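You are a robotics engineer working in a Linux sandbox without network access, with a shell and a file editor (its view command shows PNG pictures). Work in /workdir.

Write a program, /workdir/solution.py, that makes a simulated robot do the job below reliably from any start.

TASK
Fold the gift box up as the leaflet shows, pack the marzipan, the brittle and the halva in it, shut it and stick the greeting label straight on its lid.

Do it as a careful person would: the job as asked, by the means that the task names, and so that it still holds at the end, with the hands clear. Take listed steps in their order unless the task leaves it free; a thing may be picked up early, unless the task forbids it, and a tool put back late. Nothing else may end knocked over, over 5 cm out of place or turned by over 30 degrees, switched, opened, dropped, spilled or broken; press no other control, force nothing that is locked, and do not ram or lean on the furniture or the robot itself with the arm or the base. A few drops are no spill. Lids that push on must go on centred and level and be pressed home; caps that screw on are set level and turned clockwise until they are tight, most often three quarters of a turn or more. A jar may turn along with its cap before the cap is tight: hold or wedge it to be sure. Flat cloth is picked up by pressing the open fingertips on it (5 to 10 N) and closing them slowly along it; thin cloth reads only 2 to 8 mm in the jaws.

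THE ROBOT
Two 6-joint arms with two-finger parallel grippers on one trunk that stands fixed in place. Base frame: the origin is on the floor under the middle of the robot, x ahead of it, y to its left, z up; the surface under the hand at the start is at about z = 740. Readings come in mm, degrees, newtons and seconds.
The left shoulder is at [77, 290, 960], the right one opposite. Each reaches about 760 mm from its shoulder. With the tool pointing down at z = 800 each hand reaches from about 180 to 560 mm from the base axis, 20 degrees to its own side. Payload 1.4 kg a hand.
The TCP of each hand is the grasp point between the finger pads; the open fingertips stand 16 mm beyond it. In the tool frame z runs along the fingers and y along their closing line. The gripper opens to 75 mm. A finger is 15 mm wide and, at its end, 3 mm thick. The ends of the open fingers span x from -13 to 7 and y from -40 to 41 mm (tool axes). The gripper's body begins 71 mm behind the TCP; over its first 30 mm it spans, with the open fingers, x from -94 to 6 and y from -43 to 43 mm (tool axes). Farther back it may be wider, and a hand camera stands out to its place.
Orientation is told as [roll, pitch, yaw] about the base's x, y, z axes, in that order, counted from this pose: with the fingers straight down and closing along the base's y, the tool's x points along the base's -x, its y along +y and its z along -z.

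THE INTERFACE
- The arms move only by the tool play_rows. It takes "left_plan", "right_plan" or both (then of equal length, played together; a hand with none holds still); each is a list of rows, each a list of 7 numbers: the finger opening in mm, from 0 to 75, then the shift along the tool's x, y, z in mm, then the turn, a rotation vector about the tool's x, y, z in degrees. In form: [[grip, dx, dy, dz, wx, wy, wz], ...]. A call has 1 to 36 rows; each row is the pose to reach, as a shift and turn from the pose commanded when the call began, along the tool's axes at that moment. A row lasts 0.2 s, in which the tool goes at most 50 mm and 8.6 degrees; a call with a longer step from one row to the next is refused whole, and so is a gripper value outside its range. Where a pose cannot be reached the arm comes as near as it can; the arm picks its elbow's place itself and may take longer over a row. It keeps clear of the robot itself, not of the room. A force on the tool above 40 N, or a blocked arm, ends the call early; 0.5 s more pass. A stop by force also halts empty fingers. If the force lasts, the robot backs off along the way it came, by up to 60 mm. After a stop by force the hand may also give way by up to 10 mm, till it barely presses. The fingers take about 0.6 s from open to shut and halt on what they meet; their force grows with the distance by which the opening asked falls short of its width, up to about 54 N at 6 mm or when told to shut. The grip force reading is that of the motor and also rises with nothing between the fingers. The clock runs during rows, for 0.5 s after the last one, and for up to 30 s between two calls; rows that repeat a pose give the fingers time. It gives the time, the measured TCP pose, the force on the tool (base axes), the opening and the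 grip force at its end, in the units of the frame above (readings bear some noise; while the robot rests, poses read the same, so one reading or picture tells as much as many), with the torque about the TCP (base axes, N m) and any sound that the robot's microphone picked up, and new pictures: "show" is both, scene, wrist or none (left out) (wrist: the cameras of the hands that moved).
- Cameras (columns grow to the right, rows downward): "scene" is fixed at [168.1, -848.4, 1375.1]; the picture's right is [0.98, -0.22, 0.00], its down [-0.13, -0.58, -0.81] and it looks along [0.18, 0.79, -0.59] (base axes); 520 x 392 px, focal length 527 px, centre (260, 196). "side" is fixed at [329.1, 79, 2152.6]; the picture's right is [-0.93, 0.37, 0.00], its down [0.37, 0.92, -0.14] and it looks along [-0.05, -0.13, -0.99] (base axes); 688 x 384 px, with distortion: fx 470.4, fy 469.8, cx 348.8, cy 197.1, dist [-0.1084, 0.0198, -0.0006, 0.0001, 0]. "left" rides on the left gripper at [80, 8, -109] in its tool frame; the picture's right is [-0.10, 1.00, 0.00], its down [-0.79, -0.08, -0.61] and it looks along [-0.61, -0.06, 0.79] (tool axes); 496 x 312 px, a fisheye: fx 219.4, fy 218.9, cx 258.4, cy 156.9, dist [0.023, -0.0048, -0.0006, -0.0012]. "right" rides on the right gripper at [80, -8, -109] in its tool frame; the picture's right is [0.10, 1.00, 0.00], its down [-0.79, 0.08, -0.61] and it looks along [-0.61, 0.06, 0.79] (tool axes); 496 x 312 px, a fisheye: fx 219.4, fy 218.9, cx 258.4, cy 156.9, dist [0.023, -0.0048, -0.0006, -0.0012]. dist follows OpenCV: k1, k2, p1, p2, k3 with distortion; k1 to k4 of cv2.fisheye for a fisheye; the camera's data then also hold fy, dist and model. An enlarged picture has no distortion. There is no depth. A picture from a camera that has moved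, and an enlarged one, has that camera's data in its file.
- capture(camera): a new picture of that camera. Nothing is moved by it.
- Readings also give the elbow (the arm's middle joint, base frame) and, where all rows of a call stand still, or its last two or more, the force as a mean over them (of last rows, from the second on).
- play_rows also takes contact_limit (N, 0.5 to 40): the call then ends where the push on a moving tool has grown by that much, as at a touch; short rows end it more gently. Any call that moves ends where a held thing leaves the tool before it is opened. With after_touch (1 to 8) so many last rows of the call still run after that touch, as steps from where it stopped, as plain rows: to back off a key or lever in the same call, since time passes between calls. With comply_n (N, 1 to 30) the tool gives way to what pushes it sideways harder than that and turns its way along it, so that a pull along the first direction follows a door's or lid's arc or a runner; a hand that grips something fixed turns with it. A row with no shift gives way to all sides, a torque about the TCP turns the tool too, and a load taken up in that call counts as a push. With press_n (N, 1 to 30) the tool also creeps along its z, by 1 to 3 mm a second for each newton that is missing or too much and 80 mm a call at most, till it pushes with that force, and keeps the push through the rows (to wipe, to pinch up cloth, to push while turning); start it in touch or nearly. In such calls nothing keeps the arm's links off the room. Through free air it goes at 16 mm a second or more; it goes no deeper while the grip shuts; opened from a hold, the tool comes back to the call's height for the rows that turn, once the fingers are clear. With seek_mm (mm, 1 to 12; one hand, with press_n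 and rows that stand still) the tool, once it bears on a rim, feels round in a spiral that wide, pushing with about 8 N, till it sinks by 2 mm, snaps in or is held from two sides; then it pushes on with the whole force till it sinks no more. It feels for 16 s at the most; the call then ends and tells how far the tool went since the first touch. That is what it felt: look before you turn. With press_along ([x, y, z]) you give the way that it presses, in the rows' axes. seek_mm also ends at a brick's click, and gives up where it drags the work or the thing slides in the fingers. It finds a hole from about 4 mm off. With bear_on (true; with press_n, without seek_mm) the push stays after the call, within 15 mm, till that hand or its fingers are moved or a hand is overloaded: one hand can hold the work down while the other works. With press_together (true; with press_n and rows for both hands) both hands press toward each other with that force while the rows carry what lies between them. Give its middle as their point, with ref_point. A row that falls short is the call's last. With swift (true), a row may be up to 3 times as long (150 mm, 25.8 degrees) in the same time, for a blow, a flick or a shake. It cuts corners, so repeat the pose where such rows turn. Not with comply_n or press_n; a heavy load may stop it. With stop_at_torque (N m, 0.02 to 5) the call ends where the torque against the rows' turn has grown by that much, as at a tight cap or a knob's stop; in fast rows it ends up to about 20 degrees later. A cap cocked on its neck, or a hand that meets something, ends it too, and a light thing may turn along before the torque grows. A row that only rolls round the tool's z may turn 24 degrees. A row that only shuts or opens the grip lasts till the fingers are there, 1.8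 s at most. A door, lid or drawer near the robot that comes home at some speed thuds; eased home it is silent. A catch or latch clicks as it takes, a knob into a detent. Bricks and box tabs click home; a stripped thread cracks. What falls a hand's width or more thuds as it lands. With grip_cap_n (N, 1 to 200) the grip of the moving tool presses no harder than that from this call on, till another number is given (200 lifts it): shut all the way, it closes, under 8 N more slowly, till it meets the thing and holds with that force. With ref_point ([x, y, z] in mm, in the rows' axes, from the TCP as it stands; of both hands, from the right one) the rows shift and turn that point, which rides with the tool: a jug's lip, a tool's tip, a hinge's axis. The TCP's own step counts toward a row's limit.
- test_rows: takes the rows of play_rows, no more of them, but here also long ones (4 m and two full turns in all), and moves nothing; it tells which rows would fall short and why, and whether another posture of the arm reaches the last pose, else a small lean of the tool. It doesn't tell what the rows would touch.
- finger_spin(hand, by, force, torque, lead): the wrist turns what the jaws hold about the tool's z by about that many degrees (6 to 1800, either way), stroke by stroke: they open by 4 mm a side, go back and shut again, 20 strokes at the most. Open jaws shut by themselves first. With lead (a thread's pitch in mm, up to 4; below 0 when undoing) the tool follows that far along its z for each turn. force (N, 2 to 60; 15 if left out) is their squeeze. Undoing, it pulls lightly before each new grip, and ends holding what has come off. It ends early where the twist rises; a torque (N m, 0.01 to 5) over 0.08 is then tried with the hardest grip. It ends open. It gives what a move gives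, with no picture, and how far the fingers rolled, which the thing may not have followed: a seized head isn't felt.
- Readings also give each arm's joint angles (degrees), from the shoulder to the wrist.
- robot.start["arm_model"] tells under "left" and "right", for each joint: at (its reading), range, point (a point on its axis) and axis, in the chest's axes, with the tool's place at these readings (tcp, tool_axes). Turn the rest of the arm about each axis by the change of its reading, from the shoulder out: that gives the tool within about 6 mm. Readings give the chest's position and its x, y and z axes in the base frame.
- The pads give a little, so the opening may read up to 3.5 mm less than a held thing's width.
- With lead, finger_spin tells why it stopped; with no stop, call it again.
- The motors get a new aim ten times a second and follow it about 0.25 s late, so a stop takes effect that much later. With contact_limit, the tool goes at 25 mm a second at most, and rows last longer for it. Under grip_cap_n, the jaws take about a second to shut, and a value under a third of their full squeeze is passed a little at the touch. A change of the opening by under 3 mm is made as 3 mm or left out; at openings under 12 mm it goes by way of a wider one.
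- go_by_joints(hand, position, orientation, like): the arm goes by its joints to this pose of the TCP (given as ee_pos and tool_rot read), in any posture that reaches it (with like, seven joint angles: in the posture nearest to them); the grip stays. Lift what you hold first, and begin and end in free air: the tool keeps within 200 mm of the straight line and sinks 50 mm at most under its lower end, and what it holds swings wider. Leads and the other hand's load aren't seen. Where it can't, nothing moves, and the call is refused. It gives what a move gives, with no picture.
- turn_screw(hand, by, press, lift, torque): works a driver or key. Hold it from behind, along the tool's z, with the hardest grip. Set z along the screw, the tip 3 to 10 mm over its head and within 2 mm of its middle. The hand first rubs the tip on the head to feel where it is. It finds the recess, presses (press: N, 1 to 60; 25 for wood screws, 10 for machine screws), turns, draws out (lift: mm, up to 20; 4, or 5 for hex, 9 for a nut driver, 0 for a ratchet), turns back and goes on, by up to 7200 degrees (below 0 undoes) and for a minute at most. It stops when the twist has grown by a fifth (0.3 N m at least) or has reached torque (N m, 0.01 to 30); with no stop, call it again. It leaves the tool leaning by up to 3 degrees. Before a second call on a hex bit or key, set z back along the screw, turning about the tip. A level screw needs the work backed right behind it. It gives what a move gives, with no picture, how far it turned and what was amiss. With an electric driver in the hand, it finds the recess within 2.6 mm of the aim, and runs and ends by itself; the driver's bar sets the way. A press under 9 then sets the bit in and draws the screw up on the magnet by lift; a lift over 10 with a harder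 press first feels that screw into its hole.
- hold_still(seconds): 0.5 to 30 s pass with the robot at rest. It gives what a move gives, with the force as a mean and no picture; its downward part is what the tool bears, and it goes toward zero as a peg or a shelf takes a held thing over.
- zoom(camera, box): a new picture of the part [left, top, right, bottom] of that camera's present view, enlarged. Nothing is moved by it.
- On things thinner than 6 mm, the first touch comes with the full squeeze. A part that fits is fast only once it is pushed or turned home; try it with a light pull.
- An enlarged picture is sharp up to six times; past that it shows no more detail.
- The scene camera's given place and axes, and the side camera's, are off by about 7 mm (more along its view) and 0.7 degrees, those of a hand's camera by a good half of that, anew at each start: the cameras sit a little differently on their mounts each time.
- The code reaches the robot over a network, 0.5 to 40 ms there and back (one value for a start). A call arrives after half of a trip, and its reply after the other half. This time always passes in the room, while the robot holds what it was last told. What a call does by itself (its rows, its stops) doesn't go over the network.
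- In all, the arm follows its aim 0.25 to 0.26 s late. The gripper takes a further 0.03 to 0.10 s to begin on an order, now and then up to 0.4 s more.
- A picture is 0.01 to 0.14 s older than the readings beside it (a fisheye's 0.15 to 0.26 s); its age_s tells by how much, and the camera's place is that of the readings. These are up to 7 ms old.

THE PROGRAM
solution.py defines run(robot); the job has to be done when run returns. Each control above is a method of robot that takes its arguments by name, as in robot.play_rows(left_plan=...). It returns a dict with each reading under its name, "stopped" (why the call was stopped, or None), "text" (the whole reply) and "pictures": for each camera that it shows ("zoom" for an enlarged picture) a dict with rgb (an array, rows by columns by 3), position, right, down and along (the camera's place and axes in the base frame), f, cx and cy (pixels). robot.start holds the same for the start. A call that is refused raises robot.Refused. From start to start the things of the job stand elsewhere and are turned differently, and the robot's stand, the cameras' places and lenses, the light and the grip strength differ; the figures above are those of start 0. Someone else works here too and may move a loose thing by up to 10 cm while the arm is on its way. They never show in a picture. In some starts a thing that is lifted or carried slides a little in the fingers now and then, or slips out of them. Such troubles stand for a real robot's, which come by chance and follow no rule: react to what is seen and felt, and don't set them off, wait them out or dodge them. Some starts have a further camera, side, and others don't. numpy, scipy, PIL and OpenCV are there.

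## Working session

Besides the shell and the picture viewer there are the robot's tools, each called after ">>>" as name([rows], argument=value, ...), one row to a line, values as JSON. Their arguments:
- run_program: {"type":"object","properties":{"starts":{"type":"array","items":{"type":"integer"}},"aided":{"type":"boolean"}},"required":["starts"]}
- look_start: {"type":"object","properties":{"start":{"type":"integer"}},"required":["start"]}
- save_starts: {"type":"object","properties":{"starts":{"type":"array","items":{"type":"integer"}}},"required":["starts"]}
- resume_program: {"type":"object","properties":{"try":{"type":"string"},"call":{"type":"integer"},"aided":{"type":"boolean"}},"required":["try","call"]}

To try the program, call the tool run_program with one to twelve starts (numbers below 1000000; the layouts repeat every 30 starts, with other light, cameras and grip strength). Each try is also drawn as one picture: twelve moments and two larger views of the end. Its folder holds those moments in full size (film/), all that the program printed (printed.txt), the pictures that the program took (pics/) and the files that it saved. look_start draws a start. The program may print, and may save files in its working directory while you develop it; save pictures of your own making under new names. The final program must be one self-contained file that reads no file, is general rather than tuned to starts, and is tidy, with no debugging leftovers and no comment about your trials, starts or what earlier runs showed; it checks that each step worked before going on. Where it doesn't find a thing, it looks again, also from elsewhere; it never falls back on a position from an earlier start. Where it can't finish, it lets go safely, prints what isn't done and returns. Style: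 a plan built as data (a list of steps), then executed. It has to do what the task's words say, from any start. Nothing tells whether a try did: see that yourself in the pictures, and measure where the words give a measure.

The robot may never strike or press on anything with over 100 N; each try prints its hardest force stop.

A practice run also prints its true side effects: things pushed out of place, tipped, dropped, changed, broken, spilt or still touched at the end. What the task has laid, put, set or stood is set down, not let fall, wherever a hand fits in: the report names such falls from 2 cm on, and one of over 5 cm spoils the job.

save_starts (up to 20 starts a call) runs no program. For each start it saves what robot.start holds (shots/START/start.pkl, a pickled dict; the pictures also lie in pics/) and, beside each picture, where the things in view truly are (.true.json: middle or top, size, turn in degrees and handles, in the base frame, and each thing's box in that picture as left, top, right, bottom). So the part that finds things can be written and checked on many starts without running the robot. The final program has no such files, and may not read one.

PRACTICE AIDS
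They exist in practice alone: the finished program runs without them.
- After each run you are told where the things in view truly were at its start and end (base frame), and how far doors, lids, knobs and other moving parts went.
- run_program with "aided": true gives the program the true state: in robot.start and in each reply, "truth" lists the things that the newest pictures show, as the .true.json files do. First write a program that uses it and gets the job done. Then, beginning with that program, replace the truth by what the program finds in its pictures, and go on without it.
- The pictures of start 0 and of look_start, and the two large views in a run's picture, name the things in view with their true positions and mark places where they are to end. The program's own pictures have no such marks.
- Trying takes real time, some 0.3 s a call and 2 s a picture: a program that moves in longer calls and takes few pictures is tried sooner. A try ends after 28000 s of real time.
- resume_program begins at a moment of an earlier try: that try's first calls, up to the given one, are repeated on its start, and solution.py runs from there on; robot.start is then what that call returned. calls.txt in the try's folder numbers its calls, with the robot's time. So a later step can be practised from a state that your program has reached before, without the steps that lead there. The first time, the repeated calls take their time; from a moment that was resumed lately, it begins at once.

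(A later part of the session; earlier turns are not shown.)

View /workdir/runs/180_start13/film.png

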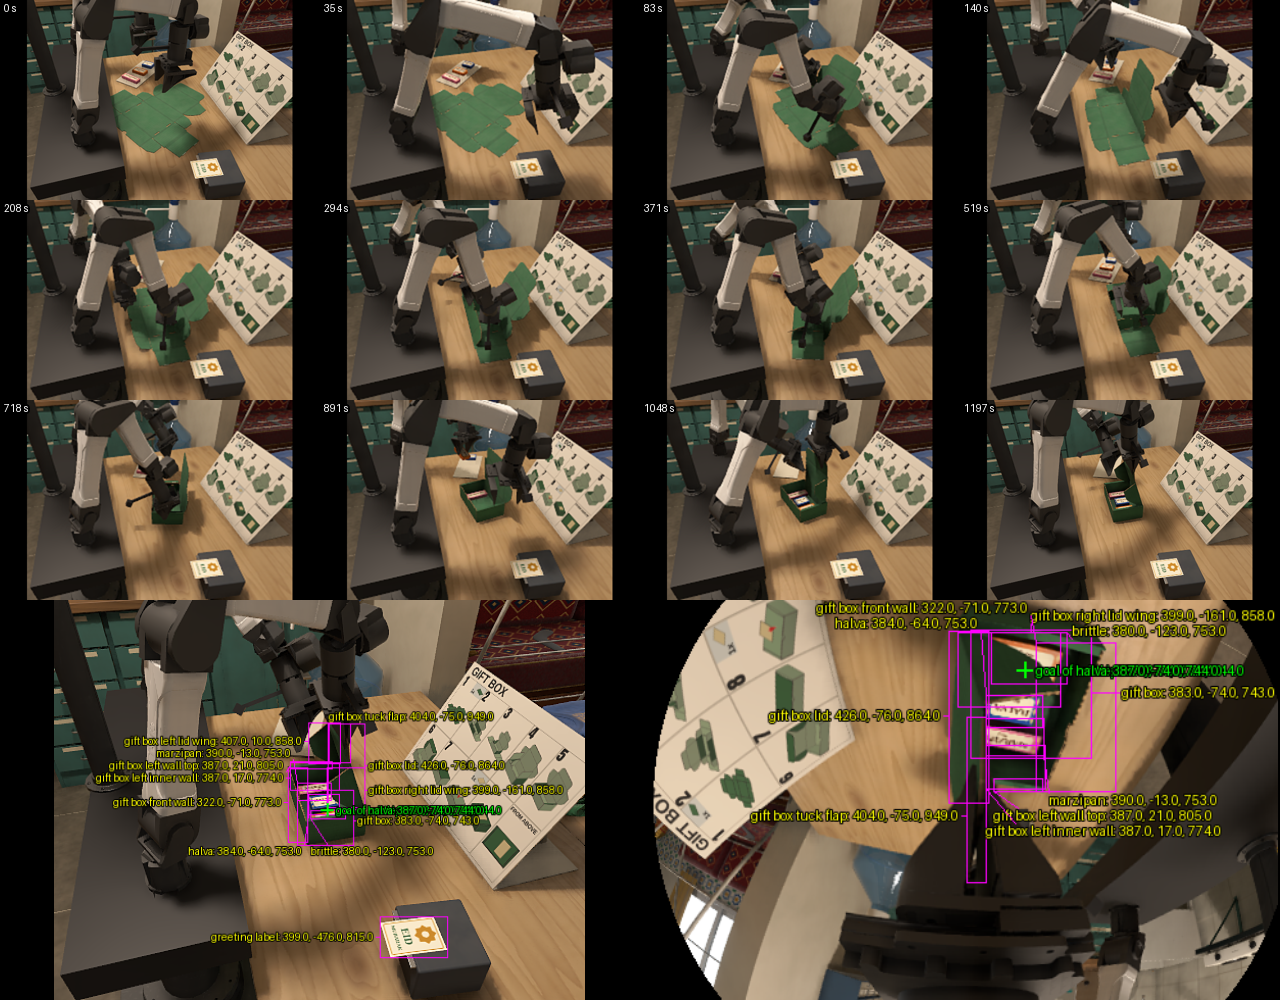

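```bash
cd /workdir/dev; wc -c base.py boxm.py vis.py kin.py mot.py trk.py bars.py core.py nav.py place.py fold.py side.py pack.py lid.py label.py steps.py drv.py; cat place.py fold.py
```

```text
  1838 base.py
  3244 boxm.py
  1885 vis.py
  1741 kin.py
  7184 mot.py
 11365 trk.py
  5544 bars.py
  9395 core.py
  5364 nav.py
  3349 place.py
 15247 fold.py
  7032 side.py
  7493 pack.py
  5939 lid.py
  4265 label.py
  4615 steps.py
  9004 drv.py
104504 total
def rectangle(T,length,width): return tf(T,[(x,y,0) for x in np.linspace(-length/2,length/2,13) for y in np.linspace(-width/2,width/2,13) if length/2 in(x,-x) or width/2 in(y,-y)])
# The room that the work takes beside the box, clear of each neighbour: from x, to x, out to y (box frame).
FLAT=[(-124,124,153),(-63,63,232),(124,240,142),(240,302,84)]
ROOM=dict(
    flat=dict(feeder=FLAT+[(-20,170,235)],board=FLAT),
    lid=dict(feeder=[(-130,130,150)],board=[(-63,63,100)],sweets=[(-63,63,150)]),
    walls=dict(feeder=[(-63,63,226),(-130,170,215)],board=[(-63,63,232)]),
    right=dict(feeder=[(-16,88,278)],board=[(-63,63,232)]),
    left=dict(feeder=[(-150,150,170)],board=[(-63,63,232),(-16,10,246)],sweets=[(-40,45,262)]))
class Placing(Finding):
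    def clearance(s,places,room):
        near=dict(feeder=np.vstack([rectangle(s.label,85,60),rectangle(s.label@planar(40,0,0),120,118)]),board=rectangle(s.board,250,130),
                  sweets=np.vstack([rectangle(T,*SIZE[n][:2]) for n,T in s.sweets.items()]))
        least=np.full(len(places),99.); si,co=sincos(places[:,2:])
        for name,spans in room.items():
            dx,dy=near[name][:,0]-places[:,:1],near[name][:,1]-places[:,1:2]; x,y=co*dx+si*dy,np.abs(co*dy-si*dx)
            for x0,x1,out in spans:
                a,b=np.maximum(x0-x,x-x1),y-out; least=np.minimum(least,np.where((a>0)&(b>0),np.hypot(a,b),np.maximum(a,b)).min(1))
        return least
    def best_place(s,work,low,high,effort=None):
        """Where to put the box, with x between low and high, so that the work has room; None if it has that already."""
        now=np.array([*s.B[:2,3],yaw_of(s.B)]); low=max(low,s.least_x); high=max(low,high)
        places=np.array([now]+[(x,y,a) for x in np.arange(low,high+1,10) for y in range(-140,101,10) for a in range(-20,21,5)])
        x,y,a=places.T; aside=np.abs(a-5)*2.5+np.abs(y+20)*.6 if work=='lid' else np.abs(a)*.6+np.abs(y)*.1+6*np.maximum(0,np.abs(a)-10)*(work=='walls')
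        cost=3*np.maximum(0,28-s.clearance(places,ROOM[work]))+3*np.maximum(0,4-s.clearance((places+now)/2,dict(board=ROOM[work]['board'])))
        cost+=aside+(x-low)*.2+np.abs(x-np.clip(x,low-8,high+8))*5+np.maximum(0,364+1.3*np.abs(a)-x)*1.2
        cost[0]-=14; best=np.argmin(cost)
        if effort: best=min(np.argsort(cost)[:50],key=lambda i:cost[i]+effort(planar(*places[i],CARD_Z)))
        return planar(*places[best],CARD_Z) if best else None
    def slide_box(s,work,low,high):
        """Takes the box by its front wall, which also sets that wall upright, and slides it to where the next work has room."""
        place=s.best_place(work,low,high)
        if place is None and s.locked: return
        if place is None: place=s.B
        print('   to',ints([*place[:2,3],yaw_of(place)]))
        h='right' if place[1,3]+s.B[1,3]<0 else 'left'
        for g in H: s.let_go(g)
        s.survey(); s.park(OTHER[h]); wall=91
        def grip(depth): return frames({'front':wall})['front']@at([-XL+depth,S[h]*42,0],Ry(-90)@hand(h,15,0,90))
        s.aim(30,**{h:[grip(-70),grip(-20)]}); s.follow({h:[(grip(24),30),(grip(24),0)]},hold=2,kw=dict(grip_cap_n=25)); s.gripping('the front wall',h)
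        s.shift_box(place)
        s.follow({h:[(grip(24),0)]},mm=12,deg=3,hold=2); s.follow({h:[(grip(24),30)]*3+[(grip(-60),30)]},mm=20,kw=dict(grip_cap_n=200)); s.survey()
EAR_REACH=472; EAR_SPAN=56.8
class Fold(Placing):
    def pads(s,way,**k):
        """Moves both outer finger pads alike beside the back ears; way: (y, z, squeeze, press). Returns where the pads are in the box frame."""
        pad={h:[1,S[h]*OPEN/2,15] for h in H}
        s.follow({h:[(at([88,S[h]*y,z+s.floor[h]],hand(h,14),pad[h]),OPEN,[0,-S[h]*f,-fz]) for y,z,f,fz in way] for h in H},**k)
        return {h:tf(inv(s.frame[h])@s.arm[h].pose(),pad[h]) for h in H}
    def prise_back_ears(s):
        """Lifts the back ears off the table by squeezing their edges between the hands' pads."""
        edge=YEAR+EAR_SPAN; s.floor={h:0 for h in H}
        s.aim(OPEN,**{h:[at([88,S[h]*(edge+12),z],hand(h,14),[1,S[h]*OPEN/2,15]) for z in (90,28)] for h in H})
        p=s.pads([(edge+12,12,0,0),(edge+12,-1.5,0,0),(edge+12,-1.5,0,4)],hold=1); s.floor={h:p[h][2]+1.5 for h in H}
        if min(s.ang['earBL'],s.ang['earBR'])>10: return s.pads([(edge+12,20,0,0)],hold=2)
        s.pads([(edge-2,-1.5,0,4),(edge-2,-1.5,9,4)],mm=5,hold=1)
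        arc=[(YEAR+EAR_SPAN*sincos(a)[1]-2,EAR_SPAN*sincos(a)[0]-3,9*(1-a/70),0) for a in (6,12,20,30,40)]
        s.pads([(edge-2,-1.5,9,0)]+arc,mm=5,hold=10); s.pads([(arc[-1][0]+4,arc[-1][1]-6,0,0),(edge+12,20,0,0)],mm=12,hold=2)
        s.ang.update(earBL=16,earBR=16); s.look(*H,scan=dict(earBL=(0,40),earBR=(0,40)))
    def ear_grip(s,h,wall,ear=58,slant=38,out=32,along=38,side=0,end='back'):
        """The tool's pose (box frame) with an ear between the pads, the fingers slanted in the ear's plane."""
        u,w=np.array([0,S[h],0.]),np.array([1,0,0.]); sign=1 if end=='back' else -1; si,co=sincos(sign*slant); name='ear'+end[0].upper()+LR[h]
        return frames({end:wall,name:ear})[name]@at([sign*(XW+along),S[h]*(YEAR+out),side],axes(-(co*u+si*w),si*u-co*w),[1,0,15])
    def flat_place(s):
        """The nearest place for the flat blank where both hands reach its back ears and have room there; None if it lies there."""
        now=np.array([*s.B[:2,3],yaw_of(s.B)]); shifts=np.array([(x,y,a) for x in range(-120,41,10) for y in range(-120,121,10) for a in range(-30,31,5)])
        places=now+shifts; far=places[:,0]+300*sincos(places[:,2])[1]+65*np.abs(sincos(places[:,2])[0]); still=np.flatnonzero(~shifts.any(1))[0]
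        cost=np.linalg.norm(shifts*[1,1,3],axis=1)*.3+4*np.maximum(0,np.where(shifts.any(1),16,3)-s.clearance(places,ROOM['flat']))
        cost+=5*np.maximum(0,far-max(far[still],545))+5*np.maximum(0,s.least_x-20-places[:,0])
        for h in H:
            ear=places[:,:2]+np.c_[np.cross([0,0,1],np.c_[sincos(places[:,2])[::-1]+(0*far,)])[:,:2]]*S[h]*140+np.c_[sincos(places[:,2])[::-1]]*90
            cost+=5*np.maximum(0,np.linalg.norm(ear-[60,S[h]*300],axis=1)-EAR_REACH-14*~shifts.any(1))
        best=np.argmin(cost)
        return None if best==still else planar(*places[best],CARD_Z)
    def drag_grip(s,h,place):
        """The easiest way (box frame) for a hand's fingertips to bear on the blank, both where it lies and at this place."""
        options=[(abs(pitch)+abs(x-10)*.1+abs(yaw-60)*.05,at([x,S[h]*100,HALF_T],Rz(-yaw_of(s.B@interp(np.eye(4),inv(s.B)@place,.5)))@hand(h,12,pitch,yaw)))
                 for x in (-35,10,50) for pitch in (0,-15) for yaw in (0,30,60,90)]
        return min(options,key=lambda o:o[0]+s.strain(h,s.B@o[1],s.B@up(o[1],70),place@o[1]))[1]
    def drag_blank(s):
        """Draws the flat blank, under the fingertips of both hands, to where its back wall can be raised."""
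        for _ in range(3):
            s.survey(); place=s.flat_place()
            if place is None: return
            print('   drag to',ints([*place[:2,3],yaw_of(place)]))
            pad={h:s.drag_grip(h,place) for h in H}; way=inv(s.B)@place; s.aim(**{h:[up(pad[h],70),up(pad[h],25)] for h in H})
            def pull(h):
                d=(s.frame[h]@way@pad[h]-s.frame[h]@pad[h])[:3,3]; return d/max(10,np.linalg.norm(d))*4-[0,0,5]
            s.move(mm=8,hold=2,**{h:[(s.frame[h]@pad[h],0),(s.frame[h]@pad[h],0,[0,0,-5])] for h in H})
            s.move(mm=200,deg=90,hold=2,**{h:[(s.frame[h]@interp(np.eye(4),way,t)@pad[h],0,pull(h)) for t in np.linspace(0,1,24)] for h in H})
            s.shift_box(place); s.follow({h:[(pad[h],0),(up(pad[h],50),0)] for h in H})
    def haul(s,grip,walls,place):
        """Takes both hands through their grips at these wall angles while they slide the box to a place. The box is then taken to lie where they really got."""
        way=inv(s.B)@place; shares=np.linspace(0,1,len(walls))
        s.follow({h:[(interp(np.eye(4),way,t)@up(grip(h,a),-1.5),0) for a,t in zip(walls,shares)] for h in H},hold=2)
        meant,got=(np.array([tf(T,TIP)[:2] for T in poses]) for poses in ([a.goal for a in s.arm.values()],[a.pose() for a in s.arm.values()]))
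        turn=np.degrees(np.angle(complex(*(got[0]-got[1]))/complex(*(meant[0]-meant[1]))))
        s.shift_box(planar(*got.mean(0),turn)@planar(*-meant.mean(0),0)@place); s.follow({h:[(up(grip(h,walls[-1]),-1.5),0)] for h in H},hold=2)
    def raise_back(s):
        """Takes the back wall by both ears, stands it up and carries the blank to the working place by it."""
        place=s.best_place('walls',390,415,lambda B:min(s.clamp_strain(h,B) for h in H)); place=s.B if place is None else place; print('   to',ints([*place[:2,3],yaw_of(place)]))
        s.pads([(YEAR+63,4,0,0)]+[(YEAR+EAR_SPAN*sincos(a)[1],EAR_SPAN*sincos(a)[0]-15,0,0) for a in (22,30,40,50,58)],mm=8,hold=1)
        def first(h,wall,out=32): return s.ear_grip(h,wall,58,0,out,28)
        s.follow({h:[(first(h,0,38),14),(first(h,0),14),(first(h,0),0)] for h in H},hold=2); s.gripping('an ear',*H)
        s.haul(first,(8,16,24,32,40,48),interp(s.B,place,.8))
        for h in H:
            s.follow({h:[(first(h,48),16)]+[(s.ear_grip(h,48),gap) for gap in (16,16,0)]},hold=2); s.gripping('an ear',h)
        s.haul(s.ear_grip,np.linspace(48,86,6),place)
        if apart(s.B,place)@[1,2]>12: s.haul(s.ear_grip,(86,86,86),place@interp(np.eye(4),inv(s.B)@place,.7))
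        s.ang.update(back=86,earBL=58,earBR=58)
    def clamp(s,h,wall,out=33,along=40,side=0):
        """The tool's pose (box frame) that holds a back ear flat in the plane of its wall."""
        return s.ear_grip(h,wall,0,62,out,along,side)@planar(0,0,180)
    def clamp_strain(s,h,B): return s.strain(h,B@s.clamp(h,86,62,55,18),B@s.clamp(h,86),B@s.clamp(h,143))
    def crease_back(s):
        """One hand clamps its ear flat, the other pushes the other ear flat; then the first folds the wall far over, so that it stays upright."""
        def aside(h,y=180,z=110): return at([0,S[h]*y,z],hand(h,28,-10,-10))
        def release(h):
            s.holding={OTHER[h]}; s.ang['earB'+LR[h]]=34
            s.follow({h:[(s.ear_grip(h,86),26),(s.ear_grip(h,86),26),(s.ear_grip(h,86,out=70,along=70),26),(aside(h),OPEN)]},mm=20,deg=7,hold=3)
            s.look(h,scan={'back':(60,100),'earB'+LR[h]:(15,60)},moved=(15,15,5))
        h=min(H,key=lambda h:s.clamp_strain(h,s.B)); o=OTHER[h]; flat=partial(s.clamp,h); print('to',h)
        release(h); wall=s.ang['back']; s.ang['earB'+LR[h]]=2
        s.follow({h:[(flat(wall,75,85,18),OPEN),(flat(wall,62,55,18),OPEN),(flat(wall,33,34,16),OPEN)]},mm=14,deg=7,hold=1)
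        s.follow({h:[(flat(wall,33,34,16*t),max(10,OPEN*t)) for t in (.7,.4,.1,0)]+[(flat(wall),10),(flat(wall),0)]},mm=8,hold=3); s.gripping('the ear',h)
        release(o); ear='earB'+LR[o]; way=s.stroke(o,ear,[(s.ang[ear]+22,8,-36,90),(-4,8,-36,90)],(XW+28,S[o]*(YEAR+40)),1)
        s.follow({o:[(up(way[0][0],70),0)]},mm=25,deg=7); s.follow({o:[way[0][:2]]+way}); s.wait(5)
        s.follow({o:[way[0][:2],(up(way[0][0],70),0),(inv(s.B)@s.home_pose(o,(-20,250,160)),0)]},mm=25,deg=7)
        s.follow({h:[(flat(a),0) for a in (95,105,115,125,135,143)]},hold=1); s.wait(8)
        s.follow({h:[(flat(a),0) for a in (130,115,100,87)]+[(flat(87),60),(flat(87,side=12),60),(flat(87,70,80,12),60),(aside(h,z=140),OPEN)]},mm=15,deg=7)
        s.holding=set(); s.ang.update(back=80,earBL=8,earBR=8); s.survey(back=(0,100),earBL=(0,60),earBR=(0,60),lid=(0,40))
    def pin_pose(s,h): return at((28,S[h]*45,HALF_T),Rz(S[h]*24)@hand(h,41,0,90))
    def pin_base(s,h):
        """Pins the base where the front wall can be folded far over it."""
        T=s.pin_pose(h); s.hold(h,tf(T,TIP),T[:3,:3],15,20)
    def prise_front_ear(s,h):
        """Bends a front ear up a little by its edge, then gets a finger's pad well under that edge and swings the ear up."""
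        def pad(out,z,f=0,fz=0,lean=14): return at([-90,S[h]*(YEAR+out),z],hand(h,lean,10),[1,S[h]*20,15]),40,[0,-S[h]*f,-fz]
        def edge(a,below,f=0,lean=14): return pad(EAR_SPAN*sincos(a)[1]-2-below*lean/80,floor+EAR_SPAN*sincos(a)[0]-below,f,0,lean)
        beside=EAR_SPAN+12; start=s.ang['earF'+LR[h]]; s.aim(40,**{h:[pad(beside,110)[0],pad(beside,30)[0]]})
        s.follow({h:[pad(beside,12),pad(beside,-1.5),pad(beside,-1.5,0,4)]},hold=1); floor=max(-3,tf(inv(s.frame[h])@s.arm[h].pose(),[1,S[h]*20,15])[2])
        s.expect(floor<8,'the finger does not get down beside the ear')
        if start<12:
            way=[pad(EAR_SPAN-2,floor,f,fz) for f,fz in ((0,4),(7,4),(7,4),(7,0))]+[edge(a,1,7*(1-a/70)) for a in (6,12,20,30,40)]
            s.follow({h:way+way[-1:]*10+[pad(50,floor+28),pad(beside,floor+20),pad(beside,floor+3)]},mm=6); start=16
        s.follow({h:[pad(EAR_SPAN+6,floor+3)]+[edge(a,max(14,EAR_SPAN*sincos(start)[0]-3),1.5,np.interp(a,(20,58),(14,30))) for a in np.linspace(start+6,58,5)]},mm=8,hold=1)
    def lift_front(s):
        """Prises a front ear up and raises the front wall by it, while the other hand pins the card."""
        def grip(h,slant,wall=0,out=33): return s.ear_grip(h,wall,58,slant,out,40,end='front')
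        def cost(h,slant): return s.strain(h,*[s.B@grip(h,slant,a) for a in (0,35,45+.7*slant)],spare=22)-slant-3*s.ang['earF'+LR[h]]
        if s.ang['front']>14: return
        h,slant=min(product(H,(10,5,0,-5,-10)),key=lambda choice:cost(*choice)); o=OTHER[h]; ear='earF'+LR[h]; top=47+.7*slant; print('to',h,slant)
        s.hold(o,(-88,S[o]*45,HALF_T),hand(o,26,0,90),15,30); s.prise_front_ear(h)
        s.follow({h:[(grip(h,slant,0,out),gap) for out,gap in ((38,26),(33,18),(33,18),(33,0))]},hold=2); s.gripping('the ear',h)
        s.ang[ear]=58; s.holding.add(h); s.pin_base(o); s.holding={o}
        s.follow({h:[(grip(h,slant,a),0,2*frames({'front':a})['front'][:3,2]*a/top) for a in np.linspace(0,top,8)]},hold=1); s.wait(6); T=grip(h,slant,25)
        s.follow({h:[(grip(h,slant,36),0),(T,0),(T,30),(T,30),(back_off(T,45),30),(up(back_off(T,60),40),30)]},mm=15,deg=7)
        s.ang.update({'front':24,ear:32}); s.survey(front=(0,45),**{ear:(0,50)}); s.expect(s.ang['front']>14,'the front wall did not rise')
    def flatten_front_ears(s):
        """Presses a bent front ear flat again; else it would catch on the table when its wall is folded over."""
        for h in sorted(H,key=lambda h:h in s.holding):
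            ear='earF'+LR[h]
            if s.ang[ear]<17: continue
            if s.holding!={OTHER[h]}: s.let_go(h); s.pin_base(OTHER[h])
            way=s.stroke(h,ear,[(s.ang[ear]+18,4,8,0),(-10,10,8,0)],(-XW-20,S[h]*(YEAR+42)),1); first=way[0][0]
            s.aim(**{h:[up(first,80),up(first,25)]}); s.follow({h:way}); s.wait(6)
            s.follow({h:[(first,0),(up(first,70),0)]},mm=20); s.ang[ear]=10; s.survey(front=(10,70),**{ear:(-15,40)})
    def push_front(s,top):
        """Gets a fingertip under the front wall and pushes the wall over to this angle, bearing upward so that the edge cannot jam."""
        def cost(h): return s.strain(h,s.B@at((-130,S[h]*26,5),hand(h,14,-20,90)))+s.strain(OTHER[h],s.B@s.pin_pose(OTHER[h]))+25*(h in s.holding)
        h=min(H,key=cost); o=OTHER[h]; start=s.ang['front']; print('to',h)
        if s.holding!={o}: s.let_go(h); s.home(h); s.pin_base(o)
        keys=np.array([[np.interp(a,FRONT_KEYS[0],row) for row in FRONT_KEYS] for a in (start,*[a for a in FRONT_KEYS[0] if start+8<a<top-3],top)])
        way=s.stroke(h,'front',keys[:,:4],[(-XW-r,S[h]*(44 if top>100 else 27)) for r in keys[:,4]]); way=[(up(T,max(0,5-tf(T,TIP)[2])),0,force*(1+1.5/(np.linalg.norm(force)+.1))) for T,_,force in way]
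        ready=planar(-14,0,0)@way[0][0]; s.aim(**{h:[up(ready,90),up(ready,30)]})
        jam=len(way)-3 if top>100 else None; s.follow({h:[(ready,0)]*2+way[:jam and jam+1]},mm=8,hold=2)
        if jam: s.insist(h,*way[jam]); s.follow({h:way[jam:]},mm=8,hold=2)
        there=not jam or s.insist(h,*way[-1]); s.wait(10 if jam else 2)
        back=[w[:2] for w in way[::-2] if tf(w[0],TIP)[0]>-85]; leave=[((-106,45,50),20),((-115,55,75),20),((-100,90,120),20)]
        s.follow({h:back+[(at(np.multiply(p,[1,S[h],1]),hand(h,lean,-16,85)),0) for p,lean in leave]},mm=18)
        return there
    def raise_front(s):
        """Pushes the front wall upright once, which leaves it high enough for its ears to be flattened."""
        if s.ang['front']>38 or max(s.ang['earFL'],s.ang['earFR'])<17: return
        s.push_front(100); s.ang.update(front=48); s.survey(front=(0,100)); s.expect(s.ang['front']>35,'the front wall slipped off the finger')
    def crease_front(s):
        """Pushes the front wall far over, so that it stays upright."""
        for _ in range(2):
            there=s.push_front(153); s.ang.update(front=85 if there else 75,earFL=-8,earFR=-8); s.let_go(*s.holding); s.survey(front=(0,100),earFL=(-33,45),earFR=(-33,45))
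            if s.ang['front']>81: break
    def crease_ear(s,h,wall):
        """Swings an ear far in, stroking it downward so that its wall stays upright. A finger of the other hand keeps the wall from tipping inward."""
        ear='ear'+wall+LR[h]; sign=1 if wall=='B' else -1; keys=EAR_KEYS[wall]; spots=[(sign*(XW+z),S[h]*(YEAR+r)) for z,r in ((28,31),(30,35),(23,38),(10,41))]
        if h in s.holding: s.let_go(h); s.home(h)
        s.hold(OTHER[h],(sign*5,-S[h]*45,HALF_T),hand(OTHER[h],25,0,90),14,OPEN)
        ahead=next((pitch for pitch in (0,-6,-12,-18) if wall=='F' or s.posture(h,s.B@at((88,S[h]*128,25),hand(h,45,pitch)))[0][2]>42),-24); print('   ahead',ahead)
        keys=[(a,lean,min(pitch,ahead),yaw) for a,lean,pitch,yaw in keys]
        way=s.stroke(h,ear,[(min(s.ang[ear],8)-15,*keys[0][1:])]+keys[1:],spots); first=way[0][0]
        if wall=='B':
            s.aim(**{h:[at((10,S[h]*190,z),hand(h,45,-15)) for z in (120,75)]}); way=[(at((82-ahead/3,S[h]*172,54),hand(h,45,min(-4,ahead))),0)]+way
        else: s.aim(**{h:[back_off(first,90),back_off(first,45)]})
        s.follow({h:way}); s.wait(6)
        leave=s.stroke(h,ear,[keys[3],keys[2],(62,*keys[2][1:])],[spots[3],spots[3],spots[2]])
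        s.follow({h:[w[:2] for w in leave]+[(back_off(leave[-1][0],80),0)]},mm=18)
        s.ang[ear]=80; s.survey(**{ear:(0,100)})
EAR_KEYS=dict(F=[(0,14,-18,90),(45,22,-18,70),(95,40,-10,35),(147,48,-6,20)],B=[(0,45,0,0),(45,48,-6,0),(95,48,-24,0),(149,42,-44,0)])
# The front wall's angle, the pushing hand's lean, pitch and yaw, and its fingertip's distance from the hinge.
FRONT_KEYS=np.transpose([(15,14,-20,90,52),(45,14,-26,90,53),(78,16,-26,90,54),(100,30,-20,76,50),(118,38,-15,50,50),(136,39,-15,32,50),(146,40,-15,22,47),(160,40,-15,22,46)])
```

```bash
cd /workdir/dev; cat core.py steps.py
```

```text
S=dict(left=1,right=-1); LR=dict(left='L',right='R'); OTHER=dict(left='right',right='left')
OPEN=75; TABLE=740.; CARD_Z=741.5
CREASE=.0138
class Trouble(Exception):
    """A step did not go as planned."""
def sincos(a): return np.sin(np.radians(a)),np.cos(np.radians(a))
def axes(z,x):
    z=np.array(z,float)/np.linalg.norm(z); x=np.array(x,float); x=x-z*(x@z); x/=np.linalg.norm(x)
    return np.stack([x,np.cross(z,x),z],1)
def hand(h,lean,pitch=0,yaw=0):
    """Tool axes: leaning outward, pitched (below 0 the fingers point ahead), and turned so that the camera goes outward."""
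    return Rx(-S[h]*lean)@Ry(pitch)@Rz(-S[h]*yaw)@R0
def up(T,z): return planar(0,0,0,z)@T
def back_off(T,d): return T@planar(0,0,0,-d)
def yaw_of(T): return np.degrees(np.arctan2(T[1,0],T[0,0]))
def finger_points(gap):
    z=np.linspace(15,-50,27); edge=np.interp(-z,[-15,-6,15,30,40,43],[-4,-14,-35,-55,-75,-94]); thick=np.interp(-z,[-15,0,12,30,50],[3,5.3,7.6,15,24])
    P=np.vstack([np.c_[edge,0*z+3,z],np.c_[0*z+6,thick,z]])+[0,gap/2,0]
    return np.vstack([P,P*[1,-1,1]])
def touch(F,panel,R,spot,side=-1,gap=0):
    """The tool's pose with its tip at a spot of a panel and the fingers just touching the outer (-1) or inner (1) face."""
    T=at([*spot,0],F[:3,:3].T@R); P=tf(T,finger_points(gap))
    T[2,3]+=side*(HALF_T-(P[outside(panel,P)<.5,2]*side).min())
    return F@T
class Core:
    def __init__(s,robot):
        s.robot=robot; s.bot=Bot(robot); s.arm=s.bot.arm; s.B=planar(350,-30,0,CARD_Z); s.ang={n:0. for n in NAMES}
        s.frame={}; s.packed={}; s.calibrated=False; s.label=None; s.sweets={}; s.locked=set(); s.creased=set(); s.labelled=False; s.holding=set(); s.error=(8,3.5)
    def move(s,**k): return s.bot.move(**k)
    def view(s,camera):
        p=s.robot.capture(camera=camera)['pictures'][camera]; hands=[(a.pose(),a.gap,h==camera) for h,a in s.arm.items()]
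        if camera not in H: return View(p,camT(p),hands,None,(8,.8))
        a=s.arm[camera]; return View(p,a.camera(p),hands,tf(a.pose(),TIP),s.error)
    def look(s,*hs,scan={},moved=None,must=True):
        """Finds the box afresh with these hands' cameras; scan: hinges that have been worked, with the range they may be in."""
        views=[s.view(h) for h in hs]; moved=moved or ((3,3,1) if s.holding else (10,10,3))
        spread={n:2. for n in NAMES if s.ang[n]>5}; spread.update({n:12. for n in scan})
        def fit(B,reaches):
            f=Fit(views,B,s.ang).refine(spread,moved,reaches)
            for n,(low,high) in scan.items(): f.scan(n,low,high)
            return f.refine({**spread,**{n:5. for n in scan}},(3,3,1),(6,4,2.5)) if scan else f
        f=fit(s.B,(14,8,5,3,2.5))
        if f.share<.8 and must:
            f=max([f]+[fit(B,(20,12,8,5,3,2.5)) for B in search(views,s.B,s.ang,24 if s.holding else 120,10 if s.holding else 35,3)],key=Fit.score)
        s.seen(hs,f)
        if not f.sound():
            if must: raise Trouble('the box is not to be made out')
            return f
        s.frame={h:E@inv(s.B)@f.B for h,E in s.frame.items()}|{h:E@f.B for h,E in zip(hs,f.shifts)}; s.B,s.ang=f.B,f.ang
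        return f
    def seen(s,hs,f): pass
    def shift_box(s,place): s.frame={h:E@inv(s.B)@place for h,E in s.frame.items()}; s.B=place
    def home_pose(s,h,spot=(-25,160,185)):
        """Where a hand waits beside the box and looks at it, not too close to its own shoulder."""
        T=s.B@at(np.multiply(spot,[1,S[h],1]),hand(h,15,0,75))
        T[0,3]=max(T[0,3],77+np.sqrt(max(0,255**2-(S[h]*T[1,3]-290)**2)))
        return T
    def home(s,*hs):
        s.move(mm=35,deg=7,hold=2,**{h:(s.home_pose(h),None if h in s.bot.carrying else OPEN) for h in hs})
        for h in hs:
            if s.arm[h].lost: s.bot.resync(h)
    def park(s,h): s.move(mm=35,deg=7,**{h:s.home_pose(h,(-25,235,190))})
    def survey(s,**scan):
        free=[h for h in H if h not in s.holding]; s.home(*free)
        return s.look(*free,scan=scan)
    def aim(s,grip=0,**poses):
        """Goes to these poses (box frame, the last near the work) and measures there how the box lies for each hand."""
        s.move(mm=35,deg=7,hold=2,**{h:[(s.frame[h]@T,grip) for T in Ts] for h,Ts in poses.items()})
        s.look(*poses,must=False)
    def hold(s,h,spot,R,force=11,gap=0):
        """Pins the card to the table with the fingertips."""
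        T=at(spot,R)
        if h in s.holding: s.holding.remove(h); s.move(mm=25,**{h:[s.arm[h].goal,up(s.arm[h].goal,30)]})
        else: s.move(mm=35,deg=7,**{h:(s.frame[h]@up(T,110),gap)})
        s.aim(gap,**{h:[up(T,30)]}); T=s.frame[h]@T
        s.move(mm=8,hold=2,**{h:[(up(T,10),gap),(T,gap),(T,gap,[0,0,-6])]}); e=s.bot.err(h)[2]; T=up(T,e)
        s.move(mm=8,**{h:[(up(T,2),gap,[0,0,-6]),(T,gap,[0,0,-force])]}); s.holding.add(h); print('   hold',round(e,1),round(s.bot.err(h)[2],1),ints(s.bot.r[h+'_wrist_force']))
    def let_go(s,h):
        if h in s.holding:
            T=s.arm[h].goal; s.holding.remove(h); gap=s.arm[h].grip or 30*(s.arm[h].gap>1)
            s.move(mm=25,kw=dict(grip_cap_n=200),**{h:[T,(T,gap),(T,gap),back_off(T,15),up(back_off(T,70),50)]})
    def stroke(s,h,panel,keys,spot,side=-1,push=1.,gap=0):
        """Waypoints (box frame) that swing a panel through keys of (angle, lean, pitch, yaw), with the force its crease takes."""
        keys=np.c_[keys,np.broadcast_to(spot,(len(keys),2))]; p=PANELS[panel]; way=[]; width=np.ptp(p['poly']@p['axis'][:2])
        for t in np.linspace(0,len(keys)-1,int(np.abs(np.diff(keys[:,0])).sum()/9)+2):
            a,*turn,x,y=[np.interp(t,range(len(keys)),k) for k in keys.T]; F=frames({**s.ang,panel:a})[panel]
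            radius=np.linalg.norm(np.cross([x,y,0]-p['piv'],p['axis'])); bend=max(0,min(a-s.ang[panel],max(.45*a,15))) if side<0 else -15
            way.append((touch(F,panel,hand(h,*turn),(x,y),side,gap),gap,F[:3,2]*push*CREASE*width*bend/radius))
        return way[:1]*2+way
    def follow(s,ways,**k):
        return s.move(**{'mm':10,**k},**{h:[(s.frame[h]@w[0],w[1],s.frame[h][:3,:3]@(w[2] if len(w)>2 else np.zeros(3))) for w in way] for h,way in ways.items()})
    def insist(s,h,T,gap,force,most=28):
        """Pushes ever harder along a waypoint's force. Returns whether the fingertips have got there."""
        along=force/np.linalg.norm(force)
        for push in np.arange(np.linalg.norm(force)+3,most,3):
            s.follow({h:[(T,gap,along*push)]},hold=3); print('   insist',round(push),ints(s.bot.err(h)),ints(s.bot.r[h+'_wrist_force']))
            if s.frame[h][:3,:3]@along@s.bot.err(h)>-2: return True
        return False
    def expect(s,ok,otherwise):
        if not ok: raise Trouble(otherwise)
    def gripping(s,what,*hs): s.expect(min(s.arm[h].gap for h in hs)>.8,what+' is not in the jaws')
    def wait(s,seconds): s.bot.take(s.robot.hold_still(seconds=seconds))
    # ---- finding the blank and calibrating the arms on it
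    def find_blank(s):
        views=[s.view(c) for c in s.robot.start['pictures']]
        fits=[Fit(views,B,s.ang).refine({},(15,15,5),(24,16,10,6,4,2.5)) for B in search(views,planar(350,-30,0,CARD_Z),s.ang,220,45,2)]
        f=max(fits,key=Fit.score)
        if not f.sound(): raise Trouble('the blank is not to be made out')
        s.B=f.B; s.frame={h:s.B for h in H}; s.least_x=s.B[0,3]-65-.9*abs(yaw_of(s.B))
    def calibrate(s):
        """Looks at the flat blank from several postures and fits each arm's joint offsets and camera mount."""
        x,y=np.clip(s.B[0,3]+50,340,420),s.B[1,3]*.7; shots={h:[] for h in H}
        s.move(mm=35,deg=7,**{h:T_(a.pose()[:3,:3],np.r_[a.pose()[:2,3],max(a.pose()[2,3],950)]) for h,a in s.arm.items()})
        for dx,dy,z,*turn in ((-20,150,930,10,0,0),(20,120,870,0,-25,-20),(-30,170,860,48,5,0),(30,180,875,30,-25,25),(-40,150,885,20,-5,85),(10,165,845,20,0,10)):
            s.move(mm=35,deg=7,hold=3,**{h:(T_(hand(h,*turn),[x+dx,y+S[h]*dy,z]),OPEN) for h in H})
            for h,a in s.arm.items():
                v=s.view(h); f=Fit([v],s.B,s.ang).refine({},(.01,.01,.01),(26,18,12,8,5,3,2.5))
                if f.sound(): shots[h].append((a.q.copy(),a.bend(a.q,a.lag())-a.off,inv(a.K.fk(a.q))@camT(v.p),inv(f.shifts[0]@s.B)@v.C,np.abs(a.qc-a.q),v.p))
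        if min(map(len,shots.values()))<4: raise Trouble('too few views of the blank')
        mounts={h:fit_mount([t[5] for t in shots[h]],shots[h][0][2],OPEN) for h in H}
        def misses(x):
            out=[]
            for h,own in zip(H,x[3:].reshape(2,12)):
                out.append(np.linalg.cholesky(mounts[h][1]).T@(own[6:]-mounts[h][0]))
                for q,bend,X,C,_,_ in shots[h]:
                    model=s.arm[h].K.fk(q+bend+own[:6]); true=s.B@planar(*x[:3])@C@inv(X@delta(own[6:]))
                    out.append(np.r_[tf(true,TIP)-tf(model,TIP),logR(true[:3,:3]@model[:3,:3].T)*4])
            return np.ravel(out)*2
        own=np.r_[1/np.array([1,1.2,1.2,2,1.5,2]),np.zeros(6)]
        x,r,_=robust_fit(misses,np.r_[np.zeros(9),mounts['left'][0],np.zeros(6),mounts['right'][0]],2,3,np.r_[1/6,1/6,1,own,own])
        if np.percentile(np.abs(r),90)>14: raise Trouble('the views of the blank disagree')
        for h,own in zip(H,x[3:].reshape(2,12)):
            a=s.arm[h]; a.off,a.mount=own[:6],own[6:]; a.goal=a.pose(); a.dead=(DEAD+np.median([t[4] for t in shots[h]],0))/2
        s.B=s.B@planar(*x[:3]); s.frame={h:s.B for h in H}; s.error=(4,1.2); s.calibrated=True
from collections import Counter, namedtuple
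# A stage: what it does, how to tell that it is done, the hinges that it works (with their ranges), and its steps.
Stage=namedtuple('Stage','name done hinges steps')
def folded(*sides,**least):
    """A test that one of these hinges is bent far enough, or that one of these sides is locked."""
    return lambda job:any(job.ang[hinge]>angle for hinge,angle in least.items()) or not job.locked.isdisjoint(sides)
def build_plan():
    plan=[Stage('find the blank',lambda job:job.calibrated,{},[('find_blank',),('calibrate',)]),
          Stage('find the sweets and the label',lambda job:job.label is not None,{},[('find_things',)]),
          Stage('fold the back wall up',folded(*H,back=60,front=14),dict(back=(0,100),earBL=(0,60),earBR=(0,60)),[('drag_blank',),('prise_back_ears',),('raise_back',),('crease_back',)]),
          Stage('fold the front wall up',folded(*H,front=60,earFR=62),dict(front=(0,100),earFL=(-33,50),earFR=(-33,50)),[('lift_front',),('raise_front',),('flatten_front_ears',),('crease_front',)])]
    for h in ('right','left'):
        for wall,word in (('F','front'),('B','back')):
            ear='ear'+wall+LR[h]; plan.append(Stage(f'fold the {h} {word} ear in',folded(h,**{ear:62}),{ear:(0,100)},[('crease_ear',h,wall)]))
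    for h,before,steady in (('right',[],('hold_back_wall','left')),('left',[('hold_side_wall','right')],('hold_side_wall','right'))):
        outer='outer'+LR[h]
        plan.append(Stage(f'lift the {h} side flap',folded(h,**{outer:33}),{outer:(0,90)},[('slide_box',h,372,420),*before,('lift_side',h)]))
        plan.append(Stage(f'roll the {h} side over the ears',lambda job,h=h:h in job.locked,{outer:(0,90)},[steady,('roll_side',h),('lock_side',h)]))
    for name in SWEETS:
        first=[('slide_box','lid',372,385)]*(name==SWEETS[0])
        plan.append(Stage(f'pack the {name}',lambda job,name=name:name in job.packed,{},[*first,('park','right'),('pick',name),('pack',name)]))
    for h in ('right','left'):
        wing='wing'+LR[h]; plan.append(Stage(f'fold the {h} wing of the lid in',lambda job,wing=wing:wing in job.creased,{wing:(0,110)},[('hold_tuck',OTHER[h]),('crease_wing',h)]))
    return plan+[Stage('fold the tuck flap',folded(tuck=45,lid=30),dict(tuck=(0,100)),[('hold_tuck','right'),('pin_box','left'),('fold_tuck','right')]),
                 Stage('shut the lid',folded(lid=84),dict(lid=(-10,92),tuck=(0,100)),[('pin_box','left'),('lower_lid','right'),('press_lid','right')]),
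                 Stage('stick the label on the lid',lambda job:job.labelled,{},[('take_label',),('stick_label',),('smooth_label',)])]
TRIES=3
class Job(Label):
    def withdraw(s):
        """Lets go of the card and draws both hands back the way that their fingers came."""
        s.holding=set(); queue=sorted(H,key=lambda h:-s.arm[h].goal[2,3])
        for h in queue:
            a=s.arm[h]; clear=up(back_off(a.goal,60),10)
            try:
                if h in s.bot.carrying: s.move(**{h:up(a.goal,max(0,850-tf(a.goal,TIP)[2]))})
                elif tf(a.goal,TIP)[2]<900:
                    gap=max(a.grip,min(OPEN,a.gap+20)*(a.gap>1)); s.move(kw=dict(grip_cap_n=200),**{h:[(a.goal,gap)]*3+[back_off(a.goal,15),clear,planar(0,S[h]*25,0,45)@clear]})
            except Trouble:
                if len(queue)<5: queue.append(h)
    def perform(s,name,*args): getattr(s,name)(*args)
    def attempt(s,stage,steps):
        try:
            for step in steps: s.perform(*step)
        except (Trouble,s.robot.Refused) as trouble:
            print(f'{stage.name}: {trouble}'); s.perform('recover',stage.hinges)
    def recover(s,hinges):
        """Clears the hands and finds out afresh, from one viewpoint after another, how the box lies."""
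        for rise in (0,60,-30):
            try:
                s.check_load(); s.withdraw()
                for h in H if s.calibrated else ():
                    s.travel(h,up(s.home_pose(h),rise),None if h in s.bot.carrying else OPEN)
                    if s.arm[h].lost: s.bot.resync(h)
                if s.calibrated: s.look(*H,scan=hinges)
                break
            except (Trouble,s.robot.Refused) as trouble: print(f'looking again: {trouble}')
        s.locked|={h for h in H if 'click' in s.bot.heard and s.ang['outer'+LR[h]]>82 and s.ang['top'+LR[h]]+s.ang['inner'+LR[h]]>165}
    def work(s,plan):
        tries=Counter()
        while (stage:=next((stage for stage in plan if not stage.done(s)),None)):
            tries[stage.name]+=1; s.expect(tries[stage.name]<=TRIES,'it has been tried %d times'%TRIES)
            s.attempt(stage,stage.steps)
```

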